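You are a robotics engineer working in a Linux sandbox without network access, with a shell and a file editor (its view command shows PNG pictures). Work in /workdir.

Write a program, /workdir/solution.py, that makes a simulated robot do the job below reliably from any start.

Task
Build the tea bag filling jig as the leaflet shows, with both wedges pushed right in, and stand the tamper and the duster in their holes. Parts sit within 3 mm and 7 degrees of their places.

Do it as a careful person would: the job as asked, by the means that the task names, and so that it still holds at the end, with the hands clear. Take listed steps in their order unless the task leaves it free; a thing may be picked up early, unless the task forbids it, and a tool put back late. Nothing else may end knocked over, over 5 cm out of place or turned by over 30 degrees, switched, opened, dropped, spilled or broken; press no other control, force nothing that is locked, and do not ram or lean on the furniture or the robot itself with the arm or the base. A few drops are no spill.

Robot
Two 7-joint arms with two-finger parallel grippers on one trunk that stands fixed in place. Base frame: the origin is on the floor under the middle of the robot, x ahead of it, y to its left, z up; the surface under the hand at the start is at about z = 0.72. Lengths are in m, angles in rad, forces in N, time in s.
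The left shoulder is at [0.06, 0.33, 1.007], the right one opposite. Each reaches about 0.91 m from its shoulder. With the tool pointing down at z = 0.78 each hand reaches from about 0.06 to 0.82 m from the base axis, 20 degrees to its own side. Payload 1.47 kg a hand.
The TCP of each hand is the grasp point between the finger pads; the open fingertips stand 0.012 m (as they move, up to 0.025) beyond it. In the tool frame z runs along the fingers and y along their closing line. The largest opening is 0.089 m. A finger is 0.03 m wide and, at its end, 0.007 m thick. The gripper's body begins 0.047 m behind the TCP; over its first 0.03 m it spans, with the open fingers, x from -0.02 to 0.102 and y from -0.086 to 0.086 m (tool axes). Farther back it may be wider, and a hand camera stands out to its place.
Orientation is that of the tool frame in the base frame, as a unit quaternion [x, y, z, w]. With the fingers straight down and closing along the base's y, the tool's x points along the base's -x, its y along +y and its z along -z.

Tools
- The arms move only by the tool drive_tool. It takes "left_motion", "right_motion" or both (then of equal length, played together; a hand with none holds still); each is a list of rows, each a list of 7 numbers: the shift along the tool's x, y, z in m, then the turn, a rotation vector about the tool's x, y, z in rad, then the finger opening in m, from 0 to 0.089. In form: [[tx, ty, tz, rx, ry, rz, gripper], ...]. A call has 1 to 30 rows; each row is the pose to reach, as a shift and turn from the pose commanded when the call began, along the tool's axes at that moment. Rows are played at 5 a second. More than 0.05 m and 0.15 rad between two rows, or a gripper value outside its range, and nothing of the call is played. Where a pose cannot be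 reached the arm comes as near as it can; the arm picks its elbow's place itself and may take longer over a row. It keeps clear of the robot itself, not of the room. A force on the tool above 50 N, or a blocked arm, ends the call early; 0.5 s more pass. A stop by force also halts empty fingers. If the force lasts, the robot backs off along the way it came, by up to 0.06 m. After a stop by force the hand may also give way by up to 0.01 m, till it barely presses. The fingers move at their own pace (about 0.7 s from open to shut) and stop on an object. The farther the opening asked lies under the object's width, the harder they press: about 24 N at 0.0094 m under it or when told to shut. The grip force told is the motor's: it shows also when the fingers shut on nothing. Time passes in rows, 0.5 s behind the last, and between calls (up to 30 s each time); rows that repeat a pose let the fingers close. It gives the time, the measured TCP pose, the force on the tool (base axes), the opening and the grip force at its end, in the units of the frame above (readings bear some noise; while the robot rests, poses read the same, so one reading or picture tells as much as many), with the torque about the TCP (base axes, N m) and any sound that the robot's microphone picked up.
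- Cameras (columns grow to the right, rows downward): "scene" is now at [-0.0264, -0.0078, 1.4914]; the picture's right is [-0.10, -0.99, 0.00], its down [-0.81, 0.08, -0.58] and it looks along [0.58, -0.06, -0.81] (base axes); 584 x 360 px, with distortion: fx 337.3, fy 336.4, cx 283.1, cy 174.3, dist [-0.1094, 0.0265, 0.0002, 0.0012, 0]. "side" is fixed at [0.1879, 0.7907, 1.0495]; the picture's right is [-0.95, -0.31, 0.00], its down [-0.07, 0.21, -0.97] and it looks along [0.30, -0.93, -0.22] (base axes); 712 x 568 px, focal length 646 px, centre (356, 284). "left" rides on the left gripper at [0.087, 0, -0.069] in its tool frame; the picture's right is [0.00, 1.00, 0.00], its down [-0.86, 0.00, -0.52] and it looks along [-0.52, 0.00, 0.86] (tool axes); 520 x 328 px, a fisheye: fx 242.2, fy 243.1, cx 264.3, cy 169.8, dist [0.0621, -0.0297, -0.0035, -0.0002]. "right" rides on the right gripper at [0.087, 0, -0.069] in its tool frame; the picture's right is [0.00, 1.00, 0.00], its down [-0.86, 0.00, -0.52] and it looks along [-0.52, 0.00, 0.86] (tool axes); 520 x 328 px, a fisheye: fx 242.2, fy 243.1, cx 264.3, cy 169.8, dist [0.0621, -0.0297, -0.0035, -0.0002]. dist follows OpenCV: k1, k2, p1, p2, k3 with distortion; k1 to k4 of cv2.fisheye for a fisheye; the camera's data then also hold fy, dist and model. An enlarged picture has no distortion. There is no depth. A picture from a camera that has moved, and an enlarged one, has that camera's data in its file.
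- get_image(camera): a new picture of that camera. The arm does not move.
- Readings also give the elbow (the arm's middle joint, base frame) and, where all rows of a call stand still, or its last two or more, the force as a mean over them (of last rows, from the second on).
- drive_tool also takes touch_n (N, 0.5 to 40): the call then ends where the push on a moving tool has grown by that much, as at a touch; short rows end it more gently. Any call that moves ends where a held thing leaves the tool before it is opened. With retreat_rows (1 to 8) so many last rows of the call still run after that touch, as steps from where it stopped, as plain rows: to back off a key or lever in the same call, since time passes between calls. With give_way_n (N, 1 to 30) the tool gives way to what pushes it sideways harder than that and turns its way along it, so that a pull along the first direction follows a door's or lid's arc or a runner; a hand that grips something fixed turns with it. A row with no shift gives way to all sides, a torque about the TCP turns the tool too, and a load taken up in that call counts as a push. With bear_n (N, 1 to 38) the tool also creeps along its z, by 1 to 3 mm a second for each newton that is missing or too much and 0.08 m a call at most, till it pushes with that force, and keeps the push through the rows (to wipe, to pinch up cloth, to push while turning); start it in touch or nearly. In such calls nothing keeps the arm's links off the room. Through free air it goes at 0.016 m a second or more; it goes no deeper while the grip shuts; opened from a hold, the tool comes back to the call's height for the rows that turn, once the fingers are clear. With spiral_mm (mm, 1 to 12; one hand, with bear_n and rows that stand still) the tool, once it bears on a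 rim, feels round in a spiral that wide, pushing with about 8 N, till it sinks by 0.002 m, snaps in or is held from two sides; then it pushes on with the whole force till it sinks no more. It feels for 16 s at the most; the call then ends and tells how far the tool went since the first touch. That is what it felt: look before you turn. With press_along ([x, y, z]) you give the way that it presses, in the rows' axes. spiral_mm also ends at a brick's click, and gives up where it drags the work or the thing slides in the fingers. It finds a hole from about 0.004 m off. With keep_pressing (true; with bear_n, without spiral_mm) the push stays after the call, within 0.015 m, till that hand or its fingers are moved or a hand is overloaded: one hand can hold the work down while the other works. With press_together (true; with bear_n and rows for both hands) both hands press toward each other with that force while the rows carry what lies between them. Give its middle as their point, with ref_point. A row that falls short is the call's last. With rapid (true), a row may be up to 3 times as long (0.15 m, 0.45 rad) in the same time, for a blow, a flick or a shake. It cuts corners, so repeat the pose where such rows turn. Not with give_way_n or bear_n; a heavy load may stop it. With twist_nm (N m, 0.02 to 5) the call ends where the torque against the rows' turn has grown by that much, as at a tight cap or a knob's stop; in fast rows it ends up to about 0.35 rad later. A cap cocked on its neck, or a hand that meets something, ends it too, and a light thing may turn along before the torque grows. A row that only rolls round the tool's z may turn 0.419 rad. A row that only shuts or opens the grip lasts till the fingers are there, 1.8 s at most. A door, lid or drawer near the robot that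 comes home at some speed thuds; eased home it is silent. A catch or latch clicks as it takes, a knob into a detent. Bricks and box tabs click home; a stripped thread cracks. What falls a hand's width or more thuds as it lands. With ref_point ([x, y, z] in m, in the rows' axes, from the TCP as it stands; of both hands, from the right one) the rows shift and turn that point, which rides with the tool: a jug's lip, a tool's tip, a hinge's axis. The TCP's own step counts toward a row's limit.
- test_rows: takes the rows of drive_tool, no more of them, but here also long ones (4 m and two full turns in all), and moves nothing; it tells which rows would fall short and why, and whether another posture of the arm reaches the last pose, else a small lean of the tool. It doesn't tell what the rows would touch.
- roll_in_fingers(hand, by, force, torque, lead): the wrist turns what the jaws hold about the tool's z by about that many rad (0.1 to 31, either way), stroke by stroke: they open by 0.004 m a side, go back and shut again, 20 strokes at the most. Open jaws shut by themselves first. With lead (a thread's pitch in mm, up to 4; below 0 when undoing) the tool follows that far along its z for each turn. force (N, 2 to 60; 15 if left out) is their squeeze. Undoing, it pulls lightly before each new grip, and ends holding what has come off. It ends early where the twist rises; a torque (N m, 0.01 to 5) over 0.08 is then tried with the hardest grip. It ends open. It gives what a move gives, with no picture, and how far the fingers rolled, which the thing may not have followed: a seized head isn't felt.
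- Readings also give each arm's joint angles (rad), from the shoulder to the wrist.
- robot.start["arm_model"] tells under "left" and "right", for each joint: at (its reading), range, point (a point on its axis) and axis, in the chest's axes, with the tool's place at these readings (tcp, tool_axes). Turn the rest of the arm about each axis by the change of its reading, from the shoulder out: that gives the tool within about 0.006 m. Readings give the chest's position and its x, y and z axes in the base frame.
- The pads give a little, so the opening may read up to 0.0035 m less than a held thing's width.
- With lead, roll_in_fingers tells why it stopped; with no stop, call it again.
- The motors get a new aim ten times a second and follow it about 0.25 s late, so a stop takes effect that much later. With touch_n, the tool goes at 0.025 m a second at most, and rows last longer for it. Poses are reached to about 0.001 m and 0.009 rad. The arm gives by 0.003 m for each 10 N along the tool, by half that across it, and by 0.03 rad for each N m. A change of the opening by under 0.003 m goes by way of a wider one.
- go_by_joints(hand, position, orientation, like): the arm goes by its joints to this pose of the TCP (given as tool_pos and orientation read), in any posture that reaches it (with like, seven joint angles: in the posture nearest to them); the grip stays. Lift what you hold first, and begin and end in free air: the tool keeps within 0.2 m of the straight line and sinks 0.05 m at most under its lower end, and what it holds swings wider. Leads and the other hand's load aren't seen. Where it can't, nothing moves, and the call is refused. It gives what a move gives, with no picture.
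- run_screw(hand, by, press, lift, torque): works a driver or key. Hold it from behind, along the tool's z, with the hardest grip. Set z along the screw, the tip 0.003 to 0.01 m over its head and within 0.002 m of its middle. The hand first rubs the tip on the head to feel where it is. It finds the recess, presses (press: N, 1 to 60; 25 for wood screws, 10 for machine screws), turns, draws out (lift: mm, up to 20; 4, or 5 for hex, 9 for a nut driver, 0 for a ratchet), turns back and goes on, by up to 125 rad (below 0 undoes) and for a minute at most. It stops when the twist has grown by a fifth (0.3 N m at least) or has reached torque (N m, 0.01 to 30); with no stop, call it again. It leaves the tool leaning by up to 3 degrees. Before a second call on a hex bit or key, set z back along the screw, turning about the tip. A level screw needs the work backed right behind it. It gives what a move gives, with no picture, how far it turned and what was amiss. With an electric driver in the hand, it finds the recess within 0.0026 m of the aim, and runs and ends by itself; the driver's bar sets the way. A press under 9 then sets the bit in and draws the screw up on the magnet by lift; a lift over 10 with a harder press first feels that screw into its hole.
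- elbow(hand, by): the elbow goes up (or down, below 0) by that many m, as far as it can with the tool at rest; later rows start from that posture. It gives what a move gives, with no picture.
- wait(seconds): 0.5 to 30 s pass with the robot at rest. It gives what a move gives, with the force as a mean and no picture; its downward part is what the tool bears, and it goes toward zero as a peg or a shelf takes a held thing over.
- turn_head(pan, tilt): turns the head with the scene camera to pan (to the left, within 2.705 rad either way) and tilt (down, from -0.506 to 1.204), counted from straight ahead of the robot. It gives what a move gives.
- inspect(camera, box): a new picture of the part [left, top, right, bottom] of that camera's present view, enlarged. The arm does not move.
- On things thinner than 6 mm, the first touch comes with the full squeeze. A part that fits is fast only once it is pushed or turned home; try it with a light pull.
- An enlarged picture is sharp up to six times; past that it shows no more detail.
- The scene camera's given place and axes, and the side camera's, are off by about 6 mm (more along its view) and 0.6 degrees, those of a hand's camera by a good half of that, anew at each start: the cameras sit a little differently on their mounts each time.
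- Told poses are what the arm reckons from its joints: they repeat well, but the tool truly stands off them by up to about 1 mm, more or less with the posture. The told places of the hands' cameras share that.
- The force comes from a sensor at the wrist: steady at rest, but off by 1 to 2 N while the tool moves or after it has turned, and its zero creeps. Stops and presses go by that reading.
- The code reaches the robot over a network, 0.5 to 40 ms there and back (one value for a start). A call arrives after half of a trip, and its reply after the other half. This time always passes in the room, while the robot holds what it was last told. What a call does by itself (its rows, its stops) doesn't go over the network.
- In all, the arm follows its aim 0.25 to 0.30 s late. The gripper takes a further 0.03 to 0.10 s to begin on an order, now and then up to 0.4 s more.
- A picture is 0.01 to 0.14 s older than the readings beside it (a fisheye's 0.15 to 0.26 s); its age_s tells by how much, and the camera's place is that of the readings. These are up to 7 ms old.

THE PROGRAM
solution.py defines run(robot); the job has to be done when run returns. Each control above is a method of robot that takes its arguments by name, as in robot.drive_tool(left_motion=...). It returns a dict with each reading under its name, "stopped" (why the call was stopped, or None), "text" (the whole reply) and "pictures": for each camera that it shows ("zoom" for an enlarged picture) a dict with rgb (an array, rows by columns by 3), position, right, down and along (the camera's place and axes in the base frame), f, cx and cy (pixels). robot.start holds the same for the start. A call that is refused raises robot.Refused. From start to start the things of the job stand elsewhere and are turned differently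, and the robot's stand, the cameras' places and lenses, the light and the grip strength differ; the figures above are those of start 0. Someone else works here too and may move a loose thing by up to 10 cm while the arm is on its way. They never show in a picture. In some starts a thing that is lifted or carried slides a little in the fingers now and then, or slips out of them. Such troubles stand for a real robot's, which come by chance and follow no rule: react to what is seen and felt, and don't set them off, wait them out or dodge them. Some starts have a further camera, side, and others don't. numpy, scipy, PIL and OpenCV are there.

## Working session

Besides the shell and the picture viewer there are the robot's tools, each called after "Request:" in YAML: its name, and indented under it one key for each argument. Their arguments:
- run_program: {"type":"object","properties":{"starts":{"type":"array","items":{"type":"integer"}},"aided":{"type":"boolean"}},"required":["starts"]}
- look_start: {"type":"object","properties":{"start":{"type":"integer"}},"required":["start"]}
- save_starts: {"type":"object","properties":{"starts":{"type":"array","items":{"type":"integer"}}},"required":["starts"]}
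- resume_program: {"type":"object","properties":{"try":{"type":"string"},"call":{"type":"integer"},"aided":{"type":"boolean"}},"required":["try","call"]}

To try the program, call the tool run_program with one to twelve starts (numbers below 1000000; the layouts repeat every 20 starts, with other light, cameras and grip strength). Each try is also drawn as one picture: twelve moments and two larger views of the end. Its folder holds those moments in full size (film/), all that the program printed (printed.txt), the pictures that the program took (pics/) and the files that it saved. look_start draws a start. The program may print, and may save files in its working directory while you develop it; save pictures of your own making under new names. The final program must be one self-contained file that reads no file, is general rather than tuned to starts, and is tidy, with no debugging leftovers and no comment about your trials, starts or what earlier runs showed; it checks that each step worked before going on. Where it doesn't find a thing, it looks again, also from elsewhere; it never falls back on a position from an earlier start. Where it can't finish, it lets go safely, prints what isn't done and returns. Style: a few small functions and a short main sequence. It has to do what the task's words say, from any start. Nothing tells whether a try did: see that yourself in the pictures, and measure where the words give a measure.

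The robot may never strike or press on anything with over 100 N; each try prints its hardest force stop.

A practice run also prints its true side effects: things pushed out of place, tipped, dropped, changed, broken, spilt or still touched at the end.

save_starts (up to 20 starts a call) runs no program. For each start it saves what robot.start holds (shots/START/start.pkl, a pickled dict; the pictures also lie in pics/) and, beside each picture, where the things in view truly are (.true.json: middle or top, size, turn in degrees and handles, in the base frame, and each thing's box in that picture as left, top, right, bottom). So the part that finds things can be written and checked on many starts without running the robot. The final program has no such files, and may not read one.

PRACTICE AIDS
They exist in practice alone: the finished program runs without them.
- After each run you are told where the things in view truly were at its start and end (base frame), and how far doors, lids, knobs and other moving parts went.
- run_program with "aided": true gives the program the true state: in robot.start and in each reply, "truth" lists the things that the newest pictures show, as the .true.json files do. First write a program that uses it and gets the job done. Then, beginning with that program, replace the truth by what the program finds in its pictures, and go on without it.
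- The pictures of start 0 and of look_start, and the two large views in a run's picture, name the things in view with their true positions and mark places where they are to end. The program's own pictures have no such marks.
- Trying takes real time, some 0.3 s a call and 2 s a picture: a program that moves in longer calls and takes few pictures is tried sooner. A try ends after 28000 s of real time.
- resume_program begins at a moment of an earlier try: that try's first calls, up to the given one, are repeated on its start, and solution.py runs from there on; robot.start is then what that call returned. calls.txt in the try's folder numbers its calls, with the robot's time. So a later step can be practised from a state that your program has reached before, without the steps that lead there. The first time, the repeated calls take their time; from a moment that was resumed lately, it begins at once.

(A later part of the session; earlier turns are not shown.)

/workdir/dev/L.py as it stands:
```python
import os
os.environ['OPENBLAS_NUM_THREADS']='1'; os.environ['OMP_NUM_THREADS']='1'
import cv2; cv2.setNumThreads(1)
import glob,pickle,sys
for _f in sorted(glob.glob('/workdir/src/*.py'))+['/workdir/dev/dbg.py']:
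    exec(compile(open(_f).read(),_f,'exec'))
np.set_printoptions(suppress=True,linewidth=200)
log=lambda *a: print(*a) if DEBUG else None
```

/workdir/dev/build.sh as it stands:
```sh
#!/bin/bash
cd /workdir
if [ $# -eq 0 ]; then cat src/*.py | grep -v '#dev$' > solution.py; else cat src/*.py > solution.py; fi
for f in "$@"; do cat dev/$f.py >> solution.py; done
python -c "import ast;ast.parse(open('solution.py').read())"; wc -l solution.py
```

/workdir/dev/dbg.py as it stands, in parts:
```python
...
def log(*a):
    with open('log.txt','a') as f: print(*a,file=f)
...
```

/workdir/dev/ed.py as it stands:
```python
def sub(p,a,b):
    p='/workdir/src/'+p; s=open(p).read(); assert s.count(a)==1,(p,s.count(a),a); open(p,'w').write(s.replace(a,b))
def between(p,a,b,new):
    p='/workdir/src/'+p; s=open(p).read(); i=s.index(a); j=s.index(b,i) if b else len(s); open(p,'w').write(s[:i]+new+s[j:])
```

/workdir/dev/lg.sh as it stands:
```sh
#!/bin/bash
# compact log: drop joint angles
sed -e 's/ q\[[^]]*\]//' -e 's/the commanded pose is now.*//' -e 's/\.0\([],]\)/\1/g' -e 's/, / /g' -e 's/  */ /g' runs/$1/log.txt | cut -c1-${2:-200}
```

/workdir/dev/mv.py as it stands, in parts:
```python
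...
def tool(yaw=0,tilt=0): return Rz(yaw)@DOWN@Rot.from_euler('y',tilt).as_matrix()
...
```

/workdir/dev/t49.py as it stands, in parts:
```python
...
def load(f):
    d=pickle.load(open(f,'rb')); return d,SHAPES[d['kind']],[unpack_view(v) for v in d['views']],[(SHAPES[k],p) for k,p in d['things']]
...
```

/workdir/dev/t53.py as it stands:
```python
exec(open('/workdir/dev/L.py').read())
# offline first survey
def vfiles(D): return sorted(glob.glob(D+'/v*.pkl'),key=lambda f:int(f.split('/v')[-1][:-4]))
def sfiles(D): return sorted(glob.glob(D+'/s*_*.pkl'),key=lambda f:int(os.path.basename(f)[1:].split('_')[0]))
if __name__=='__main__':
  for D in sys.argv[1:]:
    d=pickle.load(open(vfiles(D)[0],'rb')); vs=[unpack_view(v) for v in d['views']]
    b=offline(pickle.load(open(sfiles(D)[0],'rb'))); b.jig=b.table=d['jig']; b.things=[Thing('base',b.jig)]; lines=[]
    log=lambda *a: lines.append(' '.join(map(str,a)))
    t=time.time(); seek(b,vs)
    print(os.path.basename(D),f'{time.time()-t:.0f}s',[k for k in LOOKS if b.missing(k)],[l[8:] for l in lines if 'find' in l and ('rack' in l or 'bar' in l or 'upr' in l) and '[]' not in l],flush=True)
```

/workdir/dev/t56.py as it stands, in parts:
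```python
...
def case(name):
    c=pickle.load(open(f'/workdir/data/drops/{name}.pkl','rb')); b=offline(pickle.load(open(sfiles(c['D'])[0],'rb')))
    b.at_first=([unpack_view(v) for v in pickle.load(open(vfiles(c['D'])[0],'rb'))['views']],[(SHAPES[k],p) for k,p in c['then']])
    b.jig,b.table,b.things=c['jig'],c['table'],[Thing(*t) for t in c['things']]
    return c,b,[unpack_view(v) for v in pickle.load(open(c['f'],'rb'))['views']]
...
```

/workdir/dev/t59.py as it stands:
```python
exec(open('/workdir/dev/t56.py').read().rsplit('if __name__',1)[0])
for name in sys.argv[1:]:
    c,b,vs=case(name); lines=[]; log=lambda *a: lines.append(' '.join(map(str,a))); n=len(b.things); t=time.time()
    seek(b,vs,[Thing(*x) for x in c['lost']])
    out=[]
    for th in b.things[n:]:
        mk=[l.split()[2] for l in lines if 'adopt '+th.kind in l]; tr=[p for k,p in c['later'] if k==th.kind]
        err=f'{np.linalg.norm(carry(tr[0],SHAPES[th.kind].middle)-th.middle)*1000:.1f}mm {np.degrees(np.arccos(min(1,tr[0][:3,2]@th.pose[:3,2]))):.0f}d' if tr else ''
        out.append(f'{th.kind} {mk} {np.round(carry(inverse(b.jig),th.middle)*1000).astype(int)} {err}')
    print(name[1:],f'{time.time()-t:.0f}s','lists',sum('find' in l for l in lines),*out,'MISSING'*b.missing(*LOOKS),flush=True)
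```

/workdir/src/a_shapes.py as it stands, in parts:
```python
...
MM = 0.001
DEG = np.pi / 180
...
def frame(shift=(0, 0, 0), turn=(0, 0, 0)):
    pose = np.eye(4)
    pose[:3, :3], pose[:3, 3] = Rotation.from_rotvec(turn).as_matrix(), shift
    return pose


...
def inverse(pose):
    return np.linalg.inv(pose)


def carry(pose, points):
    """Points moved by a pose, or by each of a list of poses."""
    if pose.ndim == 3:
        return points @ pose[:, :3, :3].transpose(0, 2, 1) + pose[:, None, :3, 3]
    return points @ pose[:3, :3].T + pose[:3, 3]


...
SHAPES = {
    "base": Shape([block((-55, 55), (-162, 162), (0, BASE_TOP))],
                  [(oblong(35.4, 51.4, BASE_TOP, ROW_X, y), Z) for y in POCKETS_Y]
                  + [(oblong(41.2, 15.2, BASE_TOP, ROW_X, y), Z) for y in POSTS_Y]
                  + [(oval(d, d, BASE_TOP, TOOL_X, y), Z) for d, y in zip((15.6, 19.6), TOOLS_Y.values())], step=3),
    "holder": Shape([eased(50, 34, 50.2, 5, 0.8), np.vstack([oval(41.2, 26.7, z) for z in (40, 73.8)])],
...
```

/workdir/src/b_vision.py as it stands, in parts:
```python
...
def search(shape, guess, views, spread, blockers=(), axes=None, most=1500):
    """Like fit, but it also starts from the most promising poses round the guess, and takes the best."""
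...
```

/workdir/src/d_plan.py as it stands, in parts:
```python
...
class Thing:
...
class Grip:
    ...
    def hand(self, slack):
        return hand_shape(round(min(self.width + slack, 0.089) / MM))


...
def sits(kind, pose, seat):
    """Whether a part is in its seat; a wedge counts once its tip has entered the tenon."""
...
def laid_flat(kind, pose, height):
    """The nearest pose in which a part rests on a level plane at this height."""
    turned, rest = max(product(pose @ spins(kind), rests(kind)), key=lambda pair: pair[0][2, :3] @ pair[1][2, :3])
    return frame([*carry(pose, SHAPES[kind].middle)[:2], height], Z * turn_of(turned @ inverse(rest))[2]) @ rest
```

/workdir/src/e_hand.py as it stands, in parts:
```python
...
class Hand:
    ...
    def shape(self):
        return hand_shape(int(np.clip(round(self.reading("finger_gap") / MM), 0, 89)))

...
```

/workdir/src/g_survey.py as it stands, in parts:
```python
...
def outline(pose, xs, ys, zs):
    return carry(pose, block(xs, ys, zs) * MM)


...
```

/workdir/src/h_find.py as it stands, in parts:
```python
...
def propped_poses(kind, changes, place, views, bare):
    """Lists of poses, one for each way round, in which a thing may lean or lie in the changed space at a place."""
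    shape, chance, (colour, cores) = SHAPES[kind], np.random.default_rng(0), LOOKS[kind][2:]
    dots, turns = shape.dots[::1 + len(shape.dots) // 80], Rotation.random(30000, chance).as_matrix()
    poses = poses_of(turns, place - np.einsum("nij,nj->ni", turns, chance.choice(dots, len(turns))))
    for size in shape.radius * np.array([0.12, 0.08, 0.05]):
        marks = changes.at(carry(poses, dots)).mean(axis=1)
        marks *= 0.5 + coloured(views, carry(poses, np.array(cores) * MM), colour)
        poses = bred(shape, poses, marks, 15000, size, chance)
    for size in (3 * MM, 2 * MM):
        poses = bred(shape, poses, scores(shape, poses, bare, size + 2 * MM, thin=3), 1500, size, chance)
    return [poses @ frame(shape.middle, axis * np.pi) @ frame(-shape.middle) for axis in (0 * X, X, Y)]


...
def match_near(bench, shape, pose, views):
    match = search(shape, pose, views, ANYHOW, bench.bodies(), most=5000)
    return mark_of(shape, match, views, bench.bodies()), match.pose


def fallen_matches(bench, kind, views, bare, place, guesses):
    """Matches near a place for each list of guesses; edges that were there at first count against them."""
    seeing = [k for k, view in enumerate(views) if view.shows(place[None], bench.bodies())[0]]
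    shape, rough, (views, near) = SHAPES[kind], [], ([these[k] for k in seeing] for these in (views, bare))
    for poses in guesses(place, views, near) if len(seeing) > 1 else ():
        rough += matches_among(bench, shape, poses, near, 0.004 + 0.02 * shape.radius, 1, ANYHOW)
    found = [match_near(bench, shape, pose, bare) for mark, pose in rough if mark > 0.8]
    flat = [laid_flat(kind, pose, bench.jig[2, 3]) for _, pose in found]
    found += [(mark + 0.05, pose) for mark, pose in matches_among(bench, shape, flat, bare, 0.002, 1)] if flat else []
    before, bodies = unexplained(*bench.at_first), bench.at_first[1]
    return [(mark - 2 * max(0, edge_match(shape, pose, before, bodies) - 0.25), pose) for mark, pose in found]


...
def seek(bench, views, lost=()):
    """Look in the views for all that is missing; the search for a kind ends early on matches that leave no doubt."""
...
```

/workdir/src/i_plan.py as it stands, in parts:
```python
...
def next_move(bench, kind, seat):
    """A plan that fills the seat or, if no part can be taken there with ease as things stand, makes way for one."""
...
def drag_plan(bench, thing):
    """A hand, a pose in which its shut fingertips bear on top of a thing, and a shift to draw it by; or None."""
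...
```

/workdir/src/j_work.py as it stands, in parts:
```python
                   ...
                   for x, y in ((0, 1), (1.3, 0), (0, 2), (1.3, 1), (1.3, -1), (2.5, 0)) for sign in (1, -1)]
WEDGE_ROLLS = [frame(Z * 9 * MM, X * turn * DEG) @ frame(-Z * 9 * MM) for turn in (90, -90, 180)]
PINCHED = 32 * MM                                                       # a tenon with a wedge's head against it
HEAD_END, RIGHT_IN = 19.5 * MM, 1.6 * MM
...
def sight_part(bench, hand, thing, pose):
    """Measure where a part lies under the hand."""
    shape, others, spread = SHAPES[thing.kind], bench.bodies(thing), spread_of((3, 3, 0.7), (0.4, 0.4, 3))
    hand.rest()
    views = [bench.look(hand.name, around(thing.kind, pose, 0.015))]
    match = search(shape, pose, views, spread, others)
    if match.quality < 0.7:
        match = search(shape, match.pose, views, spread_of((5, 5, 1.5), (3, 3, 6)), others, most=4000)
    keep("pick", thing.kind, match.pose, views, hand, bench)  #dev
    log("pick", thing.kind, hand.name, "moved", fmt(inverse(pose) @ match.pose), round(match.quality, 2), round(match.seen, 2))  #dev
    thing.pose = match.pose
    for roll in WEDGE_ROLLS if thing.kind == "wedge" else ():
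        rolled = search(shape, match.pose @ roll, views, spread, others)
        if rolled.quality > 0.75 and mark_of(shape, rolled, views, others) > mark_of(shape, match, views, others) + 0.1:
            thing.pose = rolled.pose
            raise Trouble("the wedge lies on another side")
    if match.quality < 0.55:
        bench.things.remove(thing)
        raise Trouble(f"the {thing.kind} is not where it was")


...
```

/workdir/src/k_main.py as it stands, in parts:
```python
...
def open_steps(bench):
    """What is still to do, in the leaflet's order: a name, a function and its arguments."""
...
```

```bash
cd /workdir; cat > /tmp/e.py <<'E'
exec(open('/workdir/dev/ed.py').read())
sub('h_find.py','''    return [poses @ frame(shape.middle, axis * np.pi) @ frame(-shape.middle) for axis in (0 * X, X, Y)]''','''    return [poses]''')
sub('h_find.py','''Lists of poses, one for each way round, in which a thing may lean or lie in the changed space at a place.''','''One list of poses in which a thing, leaning or lying in any way, fills the changed space at a place.''')
sub('h_find.py','''    flat = [laid_flat(kind, pose, bench.jig[2, 3]) for _, pose in found]
''','''    if found:
        found += [match_near(bench, shape, pose, bare) for pose in look_alikes(kind, max(found, key=itemgetter(0))[1])]
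    flat = [laid_flat(kind, pose, bench.jig[2, 3]) for _, pose in found]
''')
sub('h_find.py','def fallen_matches(','''def look_alikes(kind, pose):
    """Other poses of a thing with much the same outline."""
    middle, turns = SHAPES[kind].middle, (90, -90, 180) if kind == "wedge" else (180,)
    return [pose @ frame(middle, X * turn * DEG) @ frame(-middle) for turn in turns]


def fallen_matches(''')
sub('j_work.py','''WEDGE_ROLLS = [frame(Z * 9 * MM, X * turn * DEG) @ frame(-Z * 9 * MM) for turn in (90, -90, 180)]
''','')
sub('j_work.py','''    for roll in WEDGE_ROLLS if thing.kind == "wedge" else ():
        rolled = search(shape, match.pose @ roll, views, spread, others)''','''    for guess in look_alikes("wedge", match.pose) if thing.kind == "wedge" else ():
        rolled = search(shape, guess, views, spread, others)''')
E
python /tmp/e.py; (python dev/t59.py 026_start92_235 018_start22_348 021_start31_251 021_start35_646 > /tmp/a.txt & 
cat > dev/t60.py <<'E'
exec(open('/workdir/dev/t56.py').read().rsplit('if __name__',1)[0])
c,b,vs=case(sys.argv[1]); seek(b,vs,[Thing(*x) for x in c['lost']]); k=c['miss'][0]; th=b.things[-1]
for h in b.hands: h.parked=True
for step in range(5):
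    seat=[s for n,a,kk,s in open_steps(b) if kk==k][0]; t=time.time(); plan=next_move(b,k,seat)
    if plan is None: print('no plan', drag_plan(b,th)); break
    print(f'{time.time()-t:.0f}s',plan.thing.kind,plan.hand.name,round(plan.cost,1),'w',plan.grip.width,'tool z',np.round(plan.up.tool[:3,2],2),'->',np.round(carry(inverse(b.jig)@plan.down.part,SHAPES[k].middle)*1000),np.round(plan.down.part[:3,2],2),flush=True)
    if sits(k,plan.down.part,seat): break
    plan.thing.pose=laid_flat(plan.thing.kind,plan.down.part,b.jig[2,3])
E
python dev/t60.py 026_start92_235; wait); cat /tmp/a.txt; cat dev/mkres.py
```

```text
3s upright right 7.2 w 0.014 tool z [ 0.37 -0.   -0.93] -> [ -90. -300.   20.] [0. 1. 0.]
3s upright left 4.6 w 0.014 tool z [ 0.   -0.77 -0.64] -> [ 20. 140.  72.] [-0.  0.  1.]
26_start92_235 31s lists 6 upright ['1.65'] [  80 -125   75] 316.2mm 53d 
18_start22_348 30s lists 6 upright ['1.66'] [ -79 -241   21] 0.5mm 0d 
21_start31_251 31s lists 6 wedge ['1.51'] [-84 233   9] 0.9mm 90d 
21_start35_646 23s lists 5 tamper ['1.75'] [-92  58  22] 3.8mm 7d 
# usage: mkres.py snapshot.pkl  -> dev/x_state.py
import sys,base64,zlib,pickle,glob,os
d=pickle.load(open(sys.argv[1],'rb')); D=os.path.dirname(sys.argv[1])
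if len(sys.argv)>2: D=sys.argv[2]
d['first']=(pickle.load(open(sorted(glob.glob(D+'/v*.pkl'))[0],'rb'))['views'],pickle.load(open(sorted(glob.glob(D+'/s*_*.pkl'))[0],'rb'))['things'])
open('/workdir/dev/x_state.py','w').write("\nimport base64,zlib\nSTATE=pickle.loads(zlib.decompress(base64.b64decode(%r)))\n"%base64.b64encode(zlib.compress(pickle.dumps(d))).decode())
print('call',d['n'])
```

```bash
cd /workdir; python - <<'E'
import pickle
d=pickle.load(open('runs/026_start92/s271_upright.pkl','rb')); print(d['things'][-1][0]); d['things']=d['things'][:-1]; pickle.dump(d,open('/tmp/s271.pkl','wb'))
E
python dev/mkres.py /tmp/s271.pkl runs/026_start92; dev/build.sh dbg x_state; sed -n 270,273p runs/026_start92/calls.txt | cut -c1-100
```

```text
upright
call 271
2155 solution.py
270 459.2 s wait
271 459.2 s inspect
272 490.7 s drive_tool
273 496.7 s go_by_joints
```

Request:
resume_program:
  try: "026_start92"
  call: 271

```text
start 92: the program ran to its end; ended at 1096 s after 383 calls; force stops 0; side effects: none; picture: runs/027_start92/film.png
truly, at the start (base frame, m): jig base middle [0.59, -0.065, 0.732], turned -90.0 degrees; bag holder middle [0.482, -0.46, 0.757], turned 41.0 degrees; bag holder middle [0.382, -0.113, 0.757], turned 56.0 degrees; bag holder middle [0.386, -0.258, 0.757], turned -174.0 degrees; bag holder middle [0.469, -0.316, 0.757], turned -38.0 degrees; upright middle [0.534, -0.338, 0.783], turned -139.0 degrees; upright middle [0.387, -0.197, 0.783], turned -48.0 degrees; funnel bar middle [0.462, -0.084, 0.726], turned -91.0 degrees; locking wedge middle [0.394, 0.09, 0.729], turned -32.0 degrees; locking wedge middle [0.431, 0.256, 0.729], turned -9.0 degrees; leaf funnel middle [0.425, 0.346, 0.757], turned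 96.0 degrees; leaf funnel middle [0.525, 0.351, 0.757], turned 94.0 degrees; leaf funnel middle [0.423, 0.183, 0.757], turned 114.0 degrees; leaf funnel middle [0.607, 0.193, 0.761], turned -90.0 degrees; leaf tamper middle [0.632, -0.395, 0.771], turned -90.0 degrees; leaf duster middle [0.632, -0.45, 0.772], turned -90.0 degrees
truly, at the end (base frame, m): jig base middle [0.59, -0.065, 0.732], turned -90.0 degrees; bag holder middle [0.61, -0.157, 0.765], turned 90.0 degrees; bag holder middle [0.61, -0.096, 0.765], turned 91.0 degrees; bag holder middle [0.611, 0.029, 0.765], turned -90.0 degrees; bag holder middle [0.61, -0.034, 0.765], turned -90.0 degrees; upright middle [0.61, 0.075, 0.791], turned -91.0 degrees; upright middle [0.61, -0.205, 0.791], turned -90.0 degrees; funnel bar middle [0.61, -0.065, 0.83], turned -90.0 degrees; locking wedge middle [0.609, -0.211, 0.845], turned -90.0 degrees; locking wedge middle [0.611, 0.081, 0.845], turned 89.0 degrees; leaf funnel middle [0.61, 0.028, 0.83], turned 65.0 degrees; leaf funnel middle [0.611, -0.035, 0.83], turned 68.0 degrees; leaf funnel middle [0.61, -0.158, 0.83], turned 66.0 degrees; leaf funnel middle [0.61, -0.096, 0.83], turned -120.0 degrees; leaf tamper middle [0.555, -0.015, 0.775], turned -56.0 degrees; leaf duster middle [0.556, -0.115, 0.776], turned -60.0 degrees
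Setback: no loose upright is to be seen.
The jig is built.
```

```bash
cd /workdir; dev/build.sh dbg; dev/lg.sh 026_start88 150 | awk '/PINCH/{p=1} /PLAN funnel/{p=0} p' | grep -v "go_by\|wait\| reg \|stock [^w]" | cut -c1-140 | tail -42; dev/lg.sh 026_start88 150 | grep "stock wedge" | tail -2
```

```text
2152 solution.py
 #308 483s r drive [0.2 -2.5 0.9 3.7 0.3 -3.2 40.8] -> [609.7 -266.7 873.1] F[-0.2 -0.1 -0.2] g40.9 
 #309 484s r drive [-0.1 -1.2 -0.6 -4.3 -1.6 6.9 36.9] -> [610.2 -265.6 874.3] F[0.4 0.2 0.1] g36.9 
 #310 485s r drive [-0.6 -1.5 0.6 -2.3 -1.6 -5.1 33] -> [609.4 -264.6 873.6] F[0.3 0 0.4] g33.3 
 #311 490s r drive [0 0 0 0 0 0 0] -> [609.5 -264.9 873.8] F[0 -0.7 0.8] g31.5 
 #313 493s r drive [0 0 0 0 0 0 50] -> [609.4 -264.6 873.6] F[0.2 0.2 -0.1] g50.0 
 #314 494s r drive [-0.2 0.2 -60 -0 0 -0 50] -> [609 -264.7 933.8] F[0 0 -0.1] g50.0 
 seated [ 0.6 0.2 -0.3] [-0.11 -0.55 -0.3 ] 0.91 0.64
 #318 498s r drive [0 0 0 0 0 0 63] -> [609.1 -264.7 933.6] F[-0.1 0.1 0.2] g62.9 
 #319 499s r drive [-0.3 0.3 -80 -0 0 -0 63] -> [608.9 -264.6 1013.8] F[-0.2 0.1 0] g62.9 
 #321 504s r drive [0 0 80 -0 0 -0 63] -> [610 42.8 903.8] F[-0.5 -7.5 -2.7] g62.9 
 #322 506s r drive [0.1 -0.3 30.2 -1.7 -0.3 2.9 63] {'touch_n': 4} -> [609.7 42.4 873.2] F[0.2 0 0] g62.9 
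PINCH right 17.0
 #323 508s r drive [-0.2 -0.4 -0.4 -1.7 -0.3 -7.1 50] -> [609.8 41.4 874.8] F[0.2 0.2 1] g50.0 
 #324 508s r drive [-0.1 -1.1 1.2 8.3 1.7 2.8 46.6] -> [610 41.9 875.2] F[-0.5 0.3 3.6] g47.7 
 #325 510s r drive [0.1 -3.3 1.6 2.3 3.7 2.8 43.2] -> [610.6 39.5 876.3] F[-0.4 1.1 6.2] g44.1 
 #326 511s r drive [0.7 -2.6 2.7 -1.7 -0.4 -3.2 39.8] -> [610.5 36.9 876.7] F[0.3 1.8 9.8] g41.2 
 #327 512s r drive [0.7 -1.7 3.1 2.3 3.7 -1.2 36.4] -> [610.6 36.1 876.9] F[0 1.4 12.6] g37.2 
 #328 514s r drive [0.8 -2.2 3.3 10.3 3.7 -1.1 33] -> [610.5 35.5 877.1] F[-0.3 2.3 17] g35.2 
 #329 516s r drive [0 0 0 0 0 0 0] -> [611.7 29.5 878.7] F[-3.7 -6.1 21.2] g0.0 
 #331 519s r drive [0 0 0 0 0 0 50] -> [611.3 28.4 878.6] F[0.1 0.1 0.3] g50.0 
 #332 521s r drive [0.7 -1.1 -60 -0 -0 0 50] -> [608 30.8 921.1] F[0.3 -0.3 -0.2] g50.0 
 seated [ 1.6 -0.6 -0.4] [ 0.14 -0.45 -0.02] 0.91 0.58
SETBACK the wedge is not right in
 #336 524s l drive [0 0 0 0 0 0 89] -> [259.9 379.9 1059.6] F[0.3 0 -0.4] g88.7 
 #338 529s r drive [0 0 0 0 0 0 89] -> [259.9 -440.1 1060.2] F[0.8 8.3 2.4] g88.7 
 base 0.82 [ 0.1 -0. -0. ] [ 0. -0.02 0.02]
 stock wedge True 0.57 0.88 [-0.8 0.6 0.2] [-0.04 -0.03 0.39]
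 stock wedge True 0.7 1.28 [-0.5 -0.2 0.6] [-0.05 -0.04 -0.22]
 find wedge []
 find wedge []
 find wedge [1.46]
 adopt wedge 1.46 -2 [ 19.8 -147.1 115.8] [ -3.75 1.03 -89.46]
 #373 587s r drive [0 0 0 0 0 0 47.6] -> [490.2 -395.1 1052] F[0.6 5.5 1.5] g48.1 
 #375 590s r drive [-0 -0 20 -0 -0 0 47.6] -> [609.6 -264.7 904.4] F[0.6 8.2 3] g48.1 
 #376 592s r drive [0.1 0.2 30.7 -4.2 -5.3 -1.5 47.6] {'touch_n': 4} -> [609.7 -264.7 872.6] F[0.4 0.4 0.2] g48.1 
PINCH right 1.6
 #377 593s r drive [0 -0.3 -1.1 5.8 8.7 -1.5 34.6] -> [609.8 -264.9 873.9] F[0.1 0.1 0.1] g35.2 
 #378 594s r drive [-0.1 -0.8 0.2 -2.2 -3.3 6.5 33] -> [610 -263.5 873.8] F[0.2 -0.2 0.3] g33.3 
 #379 600s r drive [0 0 0 0 0 0 0] -> [610 -263.9 874] F[0.1 -1.9 0.7] g31.5 
 #381 603s r drive [0 0 0 0 0 0 50] -> [609.7 -263.7 874] F[0.3 -0.1 0.2] g50.0 
 #382 604s r drive [0 0.1 -60 0 -0 -0 50] -> [609.2 -264.1 933.5] F[0.3 -0.1 -0.4] g50.0 
 seated [-0.1 0.5 -0.5] [-0.01 -0.53 -0.31] 0.93 0.57
 stock wedge True 0.72 1.35 [ 0. -0.1 0.2] [-0.06 -0.12 0.04]
 stock wedge True 0.7 1.28 [ 0.3 0.9 -0. ] [-0.1 -0.01 -0.07]
```

```bash
cd /workdir; cat > dev/t61.py <<'E'
exec(open('/workdir/dev/t53.py').read().split("if __name__")[0])
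import re
for D in sorted(glob.glob('/workdir/runs/02[456]_*')):
    J=[pickle.load(open(s,'rb'))['jig'] for s in (sfiles(D)[0],sfiles(D)[-1])]; L=open(D+'/log.txt').read().split('\n'); out=[]
    for i,l in enumerate(L):
        if l.startswith('PINCH'):
            seg=[]
            for x in L[i+1:i+10]:
                seg.append(x)
                if 'wait' in x: break
            F=[float(re.search(r'F\[.*?, .*?, (.*?)\]',x).group(1)) for x in seg]; z=re.search(r'-> \[(.*?), .*?, (.*?)\]',seg[0])
            out.append(f'{l.split()[1][0]}{l.split()[2]} x{float(z.group(1))-J[0][0,3]*1000:.0f} z{z.group(2)} F{max(F)}')
    print(D[-11:],np.round([j[2,3]*1000 for j in J],1),*out,sep=' | ')
E
python dev/t61.py
```

```text
Traceback (most recent call last):
  File "/workdir/dev/t61.py", line 11, in <module>
    F=[float(re.search(r'F\[.*?, .*?, (.*?)\]',x).group(1)) for x in seg]; z=re.search(r'-> \[(.*?), .*?, (.*?)\]',seg[0])
             ^^^^^^^^^^^^^^^^^^^^^^^^^^^^^^^^^^^^^^^^^^
AttributeError: 'NoneType' object has no attribute 'group'
```

```bash
cd /workdir; ls; wc -l src/*.py; grep -n "^def \|^class " src/j_work.py src/k_main.py
```

```text
data
dev
pics
runs
shots
solution.py
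src
src_old1
src_old2
src_old3
src_old4
src_old5
src_old6
src_old7
start0
v
   266 src/a_shapes.py
   224 src/b_vision.py
    67 src/c_arm.py
   247 src/d_plan.py
    89 src/e_hand.py
   145 src/f_bench.py
    91 src/g_survey.py
   354 src/h_find.py
   200 src/i_plan.py
   287 src/j_work.py
    71 src/k_main.py
  2041 total
src/j_work.py:14:def around(kind, pose, margin):
src/j_work.py:19:def sight_part(bench, hand, thing, pose):
src/j_work.py:40:def pick(bench, plan):
src/j_work.py:59:def carrier_shape(kinds):
src/j_work.py:63:def close_views(bench, hand, thing, pose, seat):
src/j_work.py:81:def sight_load(bench, hand, views, tool):
src/j_work.py:100:def sight_seat(bench, hand, seat):
src/j_work.py:109:def feel_down(hand, home, clear):
src/j_work.py:117:def lower_in(bench, hand, seat):
src/j_work.py:139:def slide_in(bench, hand, seat):
src/j_work.py:159:def set_down(bench, hand, spot):
src/j_work.py:171:def release(hand, slack):
src/j_work.py:178:def standing_out(wedge, seat):
src/j_work.py:182:def confirm(bench, hand, thing, seat):
src/j_work.py:196:def draw_out(bench, things):
src/j_work.py:216:def bring(bench, kind, seat):
src/j_work.py:238:def reach_down(bench, seat, opening, offset):
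src/j_work.py:257:def pinch_home(bench, wedge, seat):
src/j_work.py:276:def nudge_home(bench, wedge, seat):
src/k_main.py:8:def open_steps(bench):
src/k_main.py:23:def put_aside(bench, hand):
src/k_main.py:33:def free_hands(bench):
src/k_main.py:42:def build(bench):
src/k_main.py:62:def run(robot):
```

```bash
cd /workdir; cat src/j_work.py
```

```text
# ---------------------------------------------------------------- picking a part up and setting it in

CARRIERS = {"bar": ("base", "upright"), "wedge": ("upright", "bar"), "funnel": ("upright", "bar")}     # else the base
HELD = spread_of((1.2, 1, 1.2), (0.5, 1, 0.5))                          # how a part may sit, in the tool frame
SLID, SLID_FAR = spread_of((4, 1, 4), (0.7, 5, 0.7)), spread_of((6, 1, 9), (0.7, 7, 0.7))
PECKS = [0 * Z] + [sign * MM * np.array([x, y, 0])
                   for x, y in ((0, 1), (1.3, 0), (0, 2), (1.3, 1), (1.3, -1), (2.5, 0)) for sign in (1, -1)]
PINCHED = 32 * MM                                                       # a tenon with a wedge's head against it
HEAD_END, RIGHT_IN = 19.5 * MM, 1.6 * MM


def around(kind, pose, margin):
    shape = SHAPES[kind]
    return carry(pose, block(*np.c_[shape.low - margin, shape.high + margin]))


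def sight_part(bench, hand, thing, pose):
    """Measure where a part lies under the hand."""
    shape, others, spread = SHAPES[thing.kind], bench.bodies(thing), spread_of((3, 3, 0.7), (0.4, 0.4, 3))
    hand.rest()
    views = [bench.look(hand.name, around(thing.kind, pose, 0.015))]
    match = search(shape, pose, views, spread, others)
    if match.quality < 0.7:
        match = search(shape, match.pose, views, spread_of((5, 5, 1.5), (3, 3, 6)), others, most=4000)
    keep("pick", thing.kind, match.pose, views, hand, bench)  #dev
    log("pick", thing.kind, hand.name, "moved", fmt(inverse(pose) @ match.pose), round(match.quality, 2), round(match.seen, 2))  #dev
    thing.pose = match.pose
    for guess in look_alikes("wedge", match.pose) if thing.kind == "wedge" else ():
        rolled = search(shape, guess, views, spread, others)
        if rolled.quality > 0.75 and mark_of(shape, rolled, views, others) > mark_of(shape, match, views, others) + 0.1:
            thing.pose = rolled.pose
            raise Trouble("the wedge lies on another side")
    if match.quality < 0.55:
        bench.things.remove(thing)
        raise Trouble(f"the {thing.kind} is not where it was")


def pick(bench, plan):
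    hand, thing = plan.hand, plan.thing
    bench.tried.append(plan.up.tool)
    hand.set_fingers(plan.grip.width + plan.up.slack)
    bench.travel(hand, shifted(plan.up.tool, Z * 0.07))
    sight_part(bench, hand, thing, plan.up.part)
    tool = thing.pose @ plan.grip.tool
    if hand.steer(tool, touch_n=5) and hand.pose[2, 3] > tool[2, 3] + 3 * MM:
        raise Trouble(f"the fingers met something on the way to the {thing.kind}")
    hand.set_fingers(plan.grip.width - 12 * MM)
    hand.load, hand.grip, hand.grasp = thing, plan.grip, inverse(plan.grip.tool)
    if abs(hand.reading("finger_gap") + MM - plan.grip.width) > 4 * MM:
        raise Trouble(f"the fingers did not close on the {thing.kind}")
    out = way_out(bench, thing, plan.up.part)
    if out.any():
        hand.move(*(shifted(hand.aim, shift + Z * 4 * MM) for shift in (0, out)), speed=0.03, touch_n=6)


@lru_cache(None)
def carrier_shape(kinds):
    return joined([(SHAPES[kind], seat) for kind in kinds for seat in seats(kind) or [np.eye(4)]])


def close_views(bench, hand, thing, pose, seat):
    """Views of a thing near its seat from the hand and the head, their poses corrected by what carries the seat."""
    kinds = CARRIERS.get(thing.kind, ("base",))
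    points = np.vstack([around(thing.kind, pose, 0.01), around(thing.kind, seat, 0.03)])
    blockers = bench.bodies(thing, *bench.of_kind(*kinds)) + [(SHAPES[thing.kind], pose)]
    spread = spread_of((1.6, 4 if thing.kind == "wedge" else 1.6, 1.6), (0.2, 0.2, 0.2))
    hand.rest()
    views = [bench.look(camera, points) for camera in (hand.name, "scene")]
    matches = [search(carrier_shape(kinds), bench.jig, [view], spread, blockers, frame(seat[:3, 3])) for view in views]
    for view, match in zip(views, matches):
        log("  reg", fmt(inverse(frame(seat[:3, 3])) @ match.pose @ inverse(bench.jig) @ frame(seat[:3, 3])), round(match.quality, 2), round(match.seen, 2))  #dev
        if match.quality > 0.5 and match.seen > 0.1:
            view.pose = bench.jig @ inverse(match.pose) @ view.pose
    if max((match.quality for match in matches if match.seen > 0.1), default=1) < 0.5:
        raise Trouble("the jig is not where it was")
    return views


def sight_load(bench, hand, views, tool):
    """Measure how the part sits in the fingers; tool is the hand's pose as the views have it."""
    thing, shape, guess = hand.load, SHAPES[hand.load.kind], tool @ hand.grasp
    match = search(shape, guess, views, HELD, bench.bodies(), tool, most=300)
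    overlap = carry(guess, shape.corners)[:, 2].max() - lowest(hand.shape, tool)
    for sunk in (0, *np.arange(0.016, overlap - 0.005, 0.018)):
        if match.quality < 0.88:
            spread = SLID_FAR if sunk else SLID
            slid = search(shape, shifted(guess, -Z * sunk), views, spread, bench.bodies(), tool, most=4000)
            if slid.quality > match.quality + 0.09 and slid.seen > 0.7 * match.seen:
                log("  slid", fmt(inverse(tool) @ slid.pose @ inverse(hand.grasp)), round(slid.quality, 2), round(match.quality, 2))  #dev
                match = slid
    keep("held", thing.kind, match.pose, views, hand, bench)  #dev
    log("  held", fmt(inverse(tool) @ match.pose @ inverse(hand.grasp)), round(match.quality, 2), round(match.seen, 2))  #dev
    if match.quality < 0.5 or not hand.holding:
        raise Trouble(f"the {thing.kind} is not seen in the hand")
    hand.grasp = inverse(tool) @ match.pose


def sight_seat(bench, hand, seat):
    """Measure the part in the hand against its seat; gives the seat's pose as the arm reckons it."""
    views = close_views(bench, hand, hand.load, hand.load_pose, seat)
    correction = views[0].pose @ inverse(views[0].told @ bench.mounts[hand.name])
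    sight_load(bench, hand, views, correction @ hand.pose)
    log("  vs seat", fmt(inverse(seat) @ correction @ hand.load_pose))  #dev
    return inverse(correction) @ seat


def feel_down(hand, home, clear):
    """Lower the part into its seat, slowly through the mouth, and tell whether it met the floor there."""
    hand.steer(shifted(home, Z * clear), touch_n=6)
    caught = hand.steer(shifted(home, Z * (clear - 8 * MM)), speed=0.008, touch_n=6)
    landed = not caught and hand.steer(shifted(home, -Z * 8 * MM), speed=0.015, touch_n=6)
    return bool(landed) and hand.pose[2, 3] - home[2, 3] < 6 * MM


def lower_in(bench, hand, seat):
    """Line the part up over its seat and lower it by touch.

    Where it catches at the mouth it is tried a little to the side; after a deeper catch it is lined up afresh.
    """
    kind = hand.load.kind
    clear = short = DEPTHS[kind] + 3 * MM
    bench.travel(hand, hand.placing(seat, Z * (clear + 0.028)))
    for side in PECKS[:2] + PECKS[:7] + PECKS:
        if not side.any() or short < clear - 10 * MM:
            hand.steer(hand.placing(sight_seat(bench, hand, seat), Z * (clear + 6 * MM)), touch_n=6)
            home = hand.placing(sight_seat(bench, hand, seat))
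        if feel_down(hand, shifted(home, side), clear) and hand.holding:
            return
        short = hand.pose[2, 3] - home[2, 3]
        log("  CAUGHT", kind, round(short * 1000, 1))  #dev
        hand.rise(max(clear - short, 2 * MM), speed=0.04, touch_n=12)
        if not hand.holding:
            raise Trouble(f"the {kind} has slipped out")
    raise Trouble(f"the {kind} does not go in")


def slide_in(bench, hand, seat):
    """Feel for the bar with the wedge, then slide the wedge's tip into the tenon just above it."""
    out = seat[:3, 0]
    clear = out * (DEPTHS["wedge"] + 3 * MM)
    bench.travel(hand, hand.placing(seat, clear + Z * 0.025))
    for _ in range(4):
        hand.steer(hand.placing(sight_seat(bench, hand, seat), clear + Z * 7 * MM), touch_n=3)
        home = hand.placing(sight_seat(bench, hand, seat))
        hand.steer(*(shifted(home, clear + Z * z * MM) for z in (3, -4)), speed=0.01, touch_n=2)
        home[2, 3] = hand.pose[2, 3] + 0.6 * MM
        hand.steer(shifted(home, clear))
        hand.steer(shifted(home, out * 12.5 * MM), speed=0.02, touch_n=3)
        aim = sight_seat(bench, hand, seat)
        if sits("wedge", hand.load_pose, aim):
            return
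        log("  CAUGHT wedge", fmt(inverse(aim) @ hand.load_pose))  #dev
        hand.steer(shifted(home, clear), touch_n=6)
    raise Trouble("the wedge does not go in")


def set_down(bench, hand, spot):
    """Put the part in the hand on the table by touch."""
    bench.travel(hand, hand.placing(spot, Z * 0.03))
    hand.rest()
    sight_load(bench, hand, [bench.look(hand.name, around(hand.load.kind, hand.load_pose, 0.025))], hand.pose)
    if not hand.steer(*(hand.placing(spot, Z * height) for height in (0.008, -0.008)), touch_n=3):
        raise Trouble(f"the {hand.load.kind} does not meet the table")
    if np.abs(hand.load_pose - spot)[:3, 3].max() > 8 * MM:
        raise Trouble(f"the {hand.load.kind} met something on its way down")
    hand.grasp = inverse(hand.pose) @ laid_flat(hand.load.kind, spot, lowest(SHAPES[hand.load.kind], spot))


def release(hand, slack):
    hand.load.pose = hand.load_pose
    hand.set_fingers(hand.grip.width + slack)
    hand.load = None
    hand.rise(0.08, speed=0.08)


def standing_out(wedge, seat):
    return (inverse(seat) @ wedge.pose)[0, 3]


def confirm(bench, hand, thing, seat):
    """See that a part has stayed in its seat."""
    wedge = thing.kind == "wedge"
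    guess = seat @ frame(X * standing_out(thing, seat) * wedge)
    views = close_views(bench, hand, thing, guess, seat)
    spread = spread_of((5 if wedge else 1.5, 1.5, 2), (1, 1, 1.5))
    match = search(SHAPES[thing.kind], guess, views, spread, bench.bodies(thing), guess)
    keep("seated", thing.kind, match.pose, views, hand, bench)  #dev
    log("  seated", fmt(inverse(seat) @ match.pose), round(match.quality, 2), round(match.seen, 2))  #dev
    thing.pose = match.pose
    if match.quality < 0.55 or not sits(thing.kind, thing.pose, seat):
        raise Trouble(f"the {thing.kind} is not in its seat")


def draw_out(bench, things):
    """Draw one of the things into the open, with the shut fingertips pressing lightly on its top."""
    for thing in things:
        plan = drag_plan(bench, thing)
        if plan:
            hand, tool, shift = plan
            log("DRAG", thing.kind, hand.name, fmt(tool), shift)  #dev
            hand.set_fingers(0)
            bench.travel(hand, shifted(tool, Z * 0.05))
            touched = hand.steer(*(shifted(tool, Z * height) for height in (0.008, -0.008)), touch_n=3)
            if touched and hand.pose[2, 3] < tool[2, 3] + 6 * MM:
                hand.move(shifted(hand.aim, shift), speed=0.015, bear_n=4, press_along=(-hand.aim[2, :3]).tolist())
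                thing.pose = shifted(thing.pose, shift)
            hand.rise(0.06, speed=0.08)
            take_stock(bench)
            return
    bench.things = [thing for thing in bench.things if thing not in things]
    raise Trouble(f"there is no way to take hold of a {things[0].kind}")


def bring(bench, kind, seat):
    """Set a part of this kind into the seat or, if none can be taken there as things stand, make way for one."""
    if not bench.loose(kind):
        raise Trouble(f"no loose {kind} is to be seen")
    plan = next_move(bench, kind, seat)
    if plan is None:
        draw_out(bench, candidates(bench, kind))
        return
    hand, thing, goal = plan.hand, plan.thing, plan.down.part
    log("PLAN", kind, thing.kind, hand.name, round(plan.cost, 2), fmt(inverse(bench.jig) @ plan.up.part), fmt(inverse(bench.jig) @ goal))  #dev
    pick(bench, plan)
    if sits(kind, goal, seat):
        (slide_in if kind == "wedge" else lower_in)(bench, hand, goal)
    elif thing.kind == "bar":
        hand.move(shifted(hand.aim, (goal - plan.up.part)[:3, 3]), speed=0.015, touch_n=8)
    else:
        set_down(bench, hand, goal)
    release(hand, plan.down.slack)
    if sits(kind, goal, seat):
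        confirm(bench, hand, thing, goal)


def reach_down(bench, seat, opening, offset):
    """Lower the fingers of the handier arm to a wedge's height, closing along it, this far out from its seat."""
    options = []
    for hand, turn, lean in product(bench.hands, np.radians((-90, 90)), np.radians((0, 10, 20, 30))):
        place = carry(seat, X * offset + Z * (11.5 + 5 * np.tan(lean)) * MM)
        tips = frame(place, -Y * lean) @ frame(turn=turn_of(seat))
        pose = tips @ frame(Z * fingertip(PINCHED), Z * turn) @ POINTING_DOWN
        cost = bench.awkwardness(hand, [shifted(pose, Z * height) for height in (0.04, 0.08)], 0).sum()
        options.append((cost + 0.5 * hand.parked + 2 * lean, hand, pose))
    cost, hand, pose = min(options, key=lambda option: option[0])
    if not np.isfinite(cost):
        raise Trouble("the wedge is out of reach")
    hand.set_fingers(opening)
    bench.travel(hand, shifted(pose, Z * 0.03))
    if hand.steer(pose, touch_n=4):
        raise Trouble("the fingers met something on the way to the wedge")
    return hand, shifted(pose, -seat[:3, 0] * offset)


def pinch_home(bench, wedge, seat):
    """Squeeze the wedge's head against the tenon in small steps, so that the loose frame does not rock."""
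    short, middle, out = standing_out(wedge, seat), HEAD_END - PINCHED / 2, seat[:3, 0]
    hand, pose = reach_down(bench, seat, PINCHED + short + 14 * MM, middle + short / 2)
    log("PINCH", hand.name, round(short * 1000, 1))  #dev
    for left in np.linspace(short, 0, 1 + max(1, int(short / 0.0033))):
        hand.opening = PINCHED + left + MM
        hand.steer(shifted(pose, out * (middle + max(left - MM, 0) / 2)), speed=0.005)
    hand.set_fingers(0)
    hand.rest()
    short, wedge.pose = hand.reading("finger_gap") - PINCHED, seat
    hand.set_fingers(PINCHED + 18 * MM)
    hand.rise(0.06, speed=0.08)
    confirm(bench, hand, wedge, seat)
    if abs(short) > MM:
        raise Trouble("the wedge is not right in")
    wedge.pose = seat @ frame(X * short)


def nudge_home(bench, wedge, seat):
    """Push a wedge that has crept out back with the shut fingers; the funnels leave no room to pinch it."""
    home, out = HEAD_END + FINGER_THICK, seat[:3, 0]
    hand, pose = reach_down(bench, seat, 0, home + standing_out(wedge, seat) + 6 * MM)
    log("NUDGE", hand.name, round(standing_out(wedge, seat) * 1000, 1))  #dev
    hand.steer(shifted(pose, out * home), speed=0.005, touch_n=4)
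    hand.steer(shifted(pose, out * (home + 6 * MM)))
    hand.rise(0.06, speed=0.08)
    wedge.pose = seat
    confirm(bench, hand, wedge, seat)
    if standing_out(wedge, seat) > RIGHT_IN:
        raise Trouble("the wedge is not right in")
```

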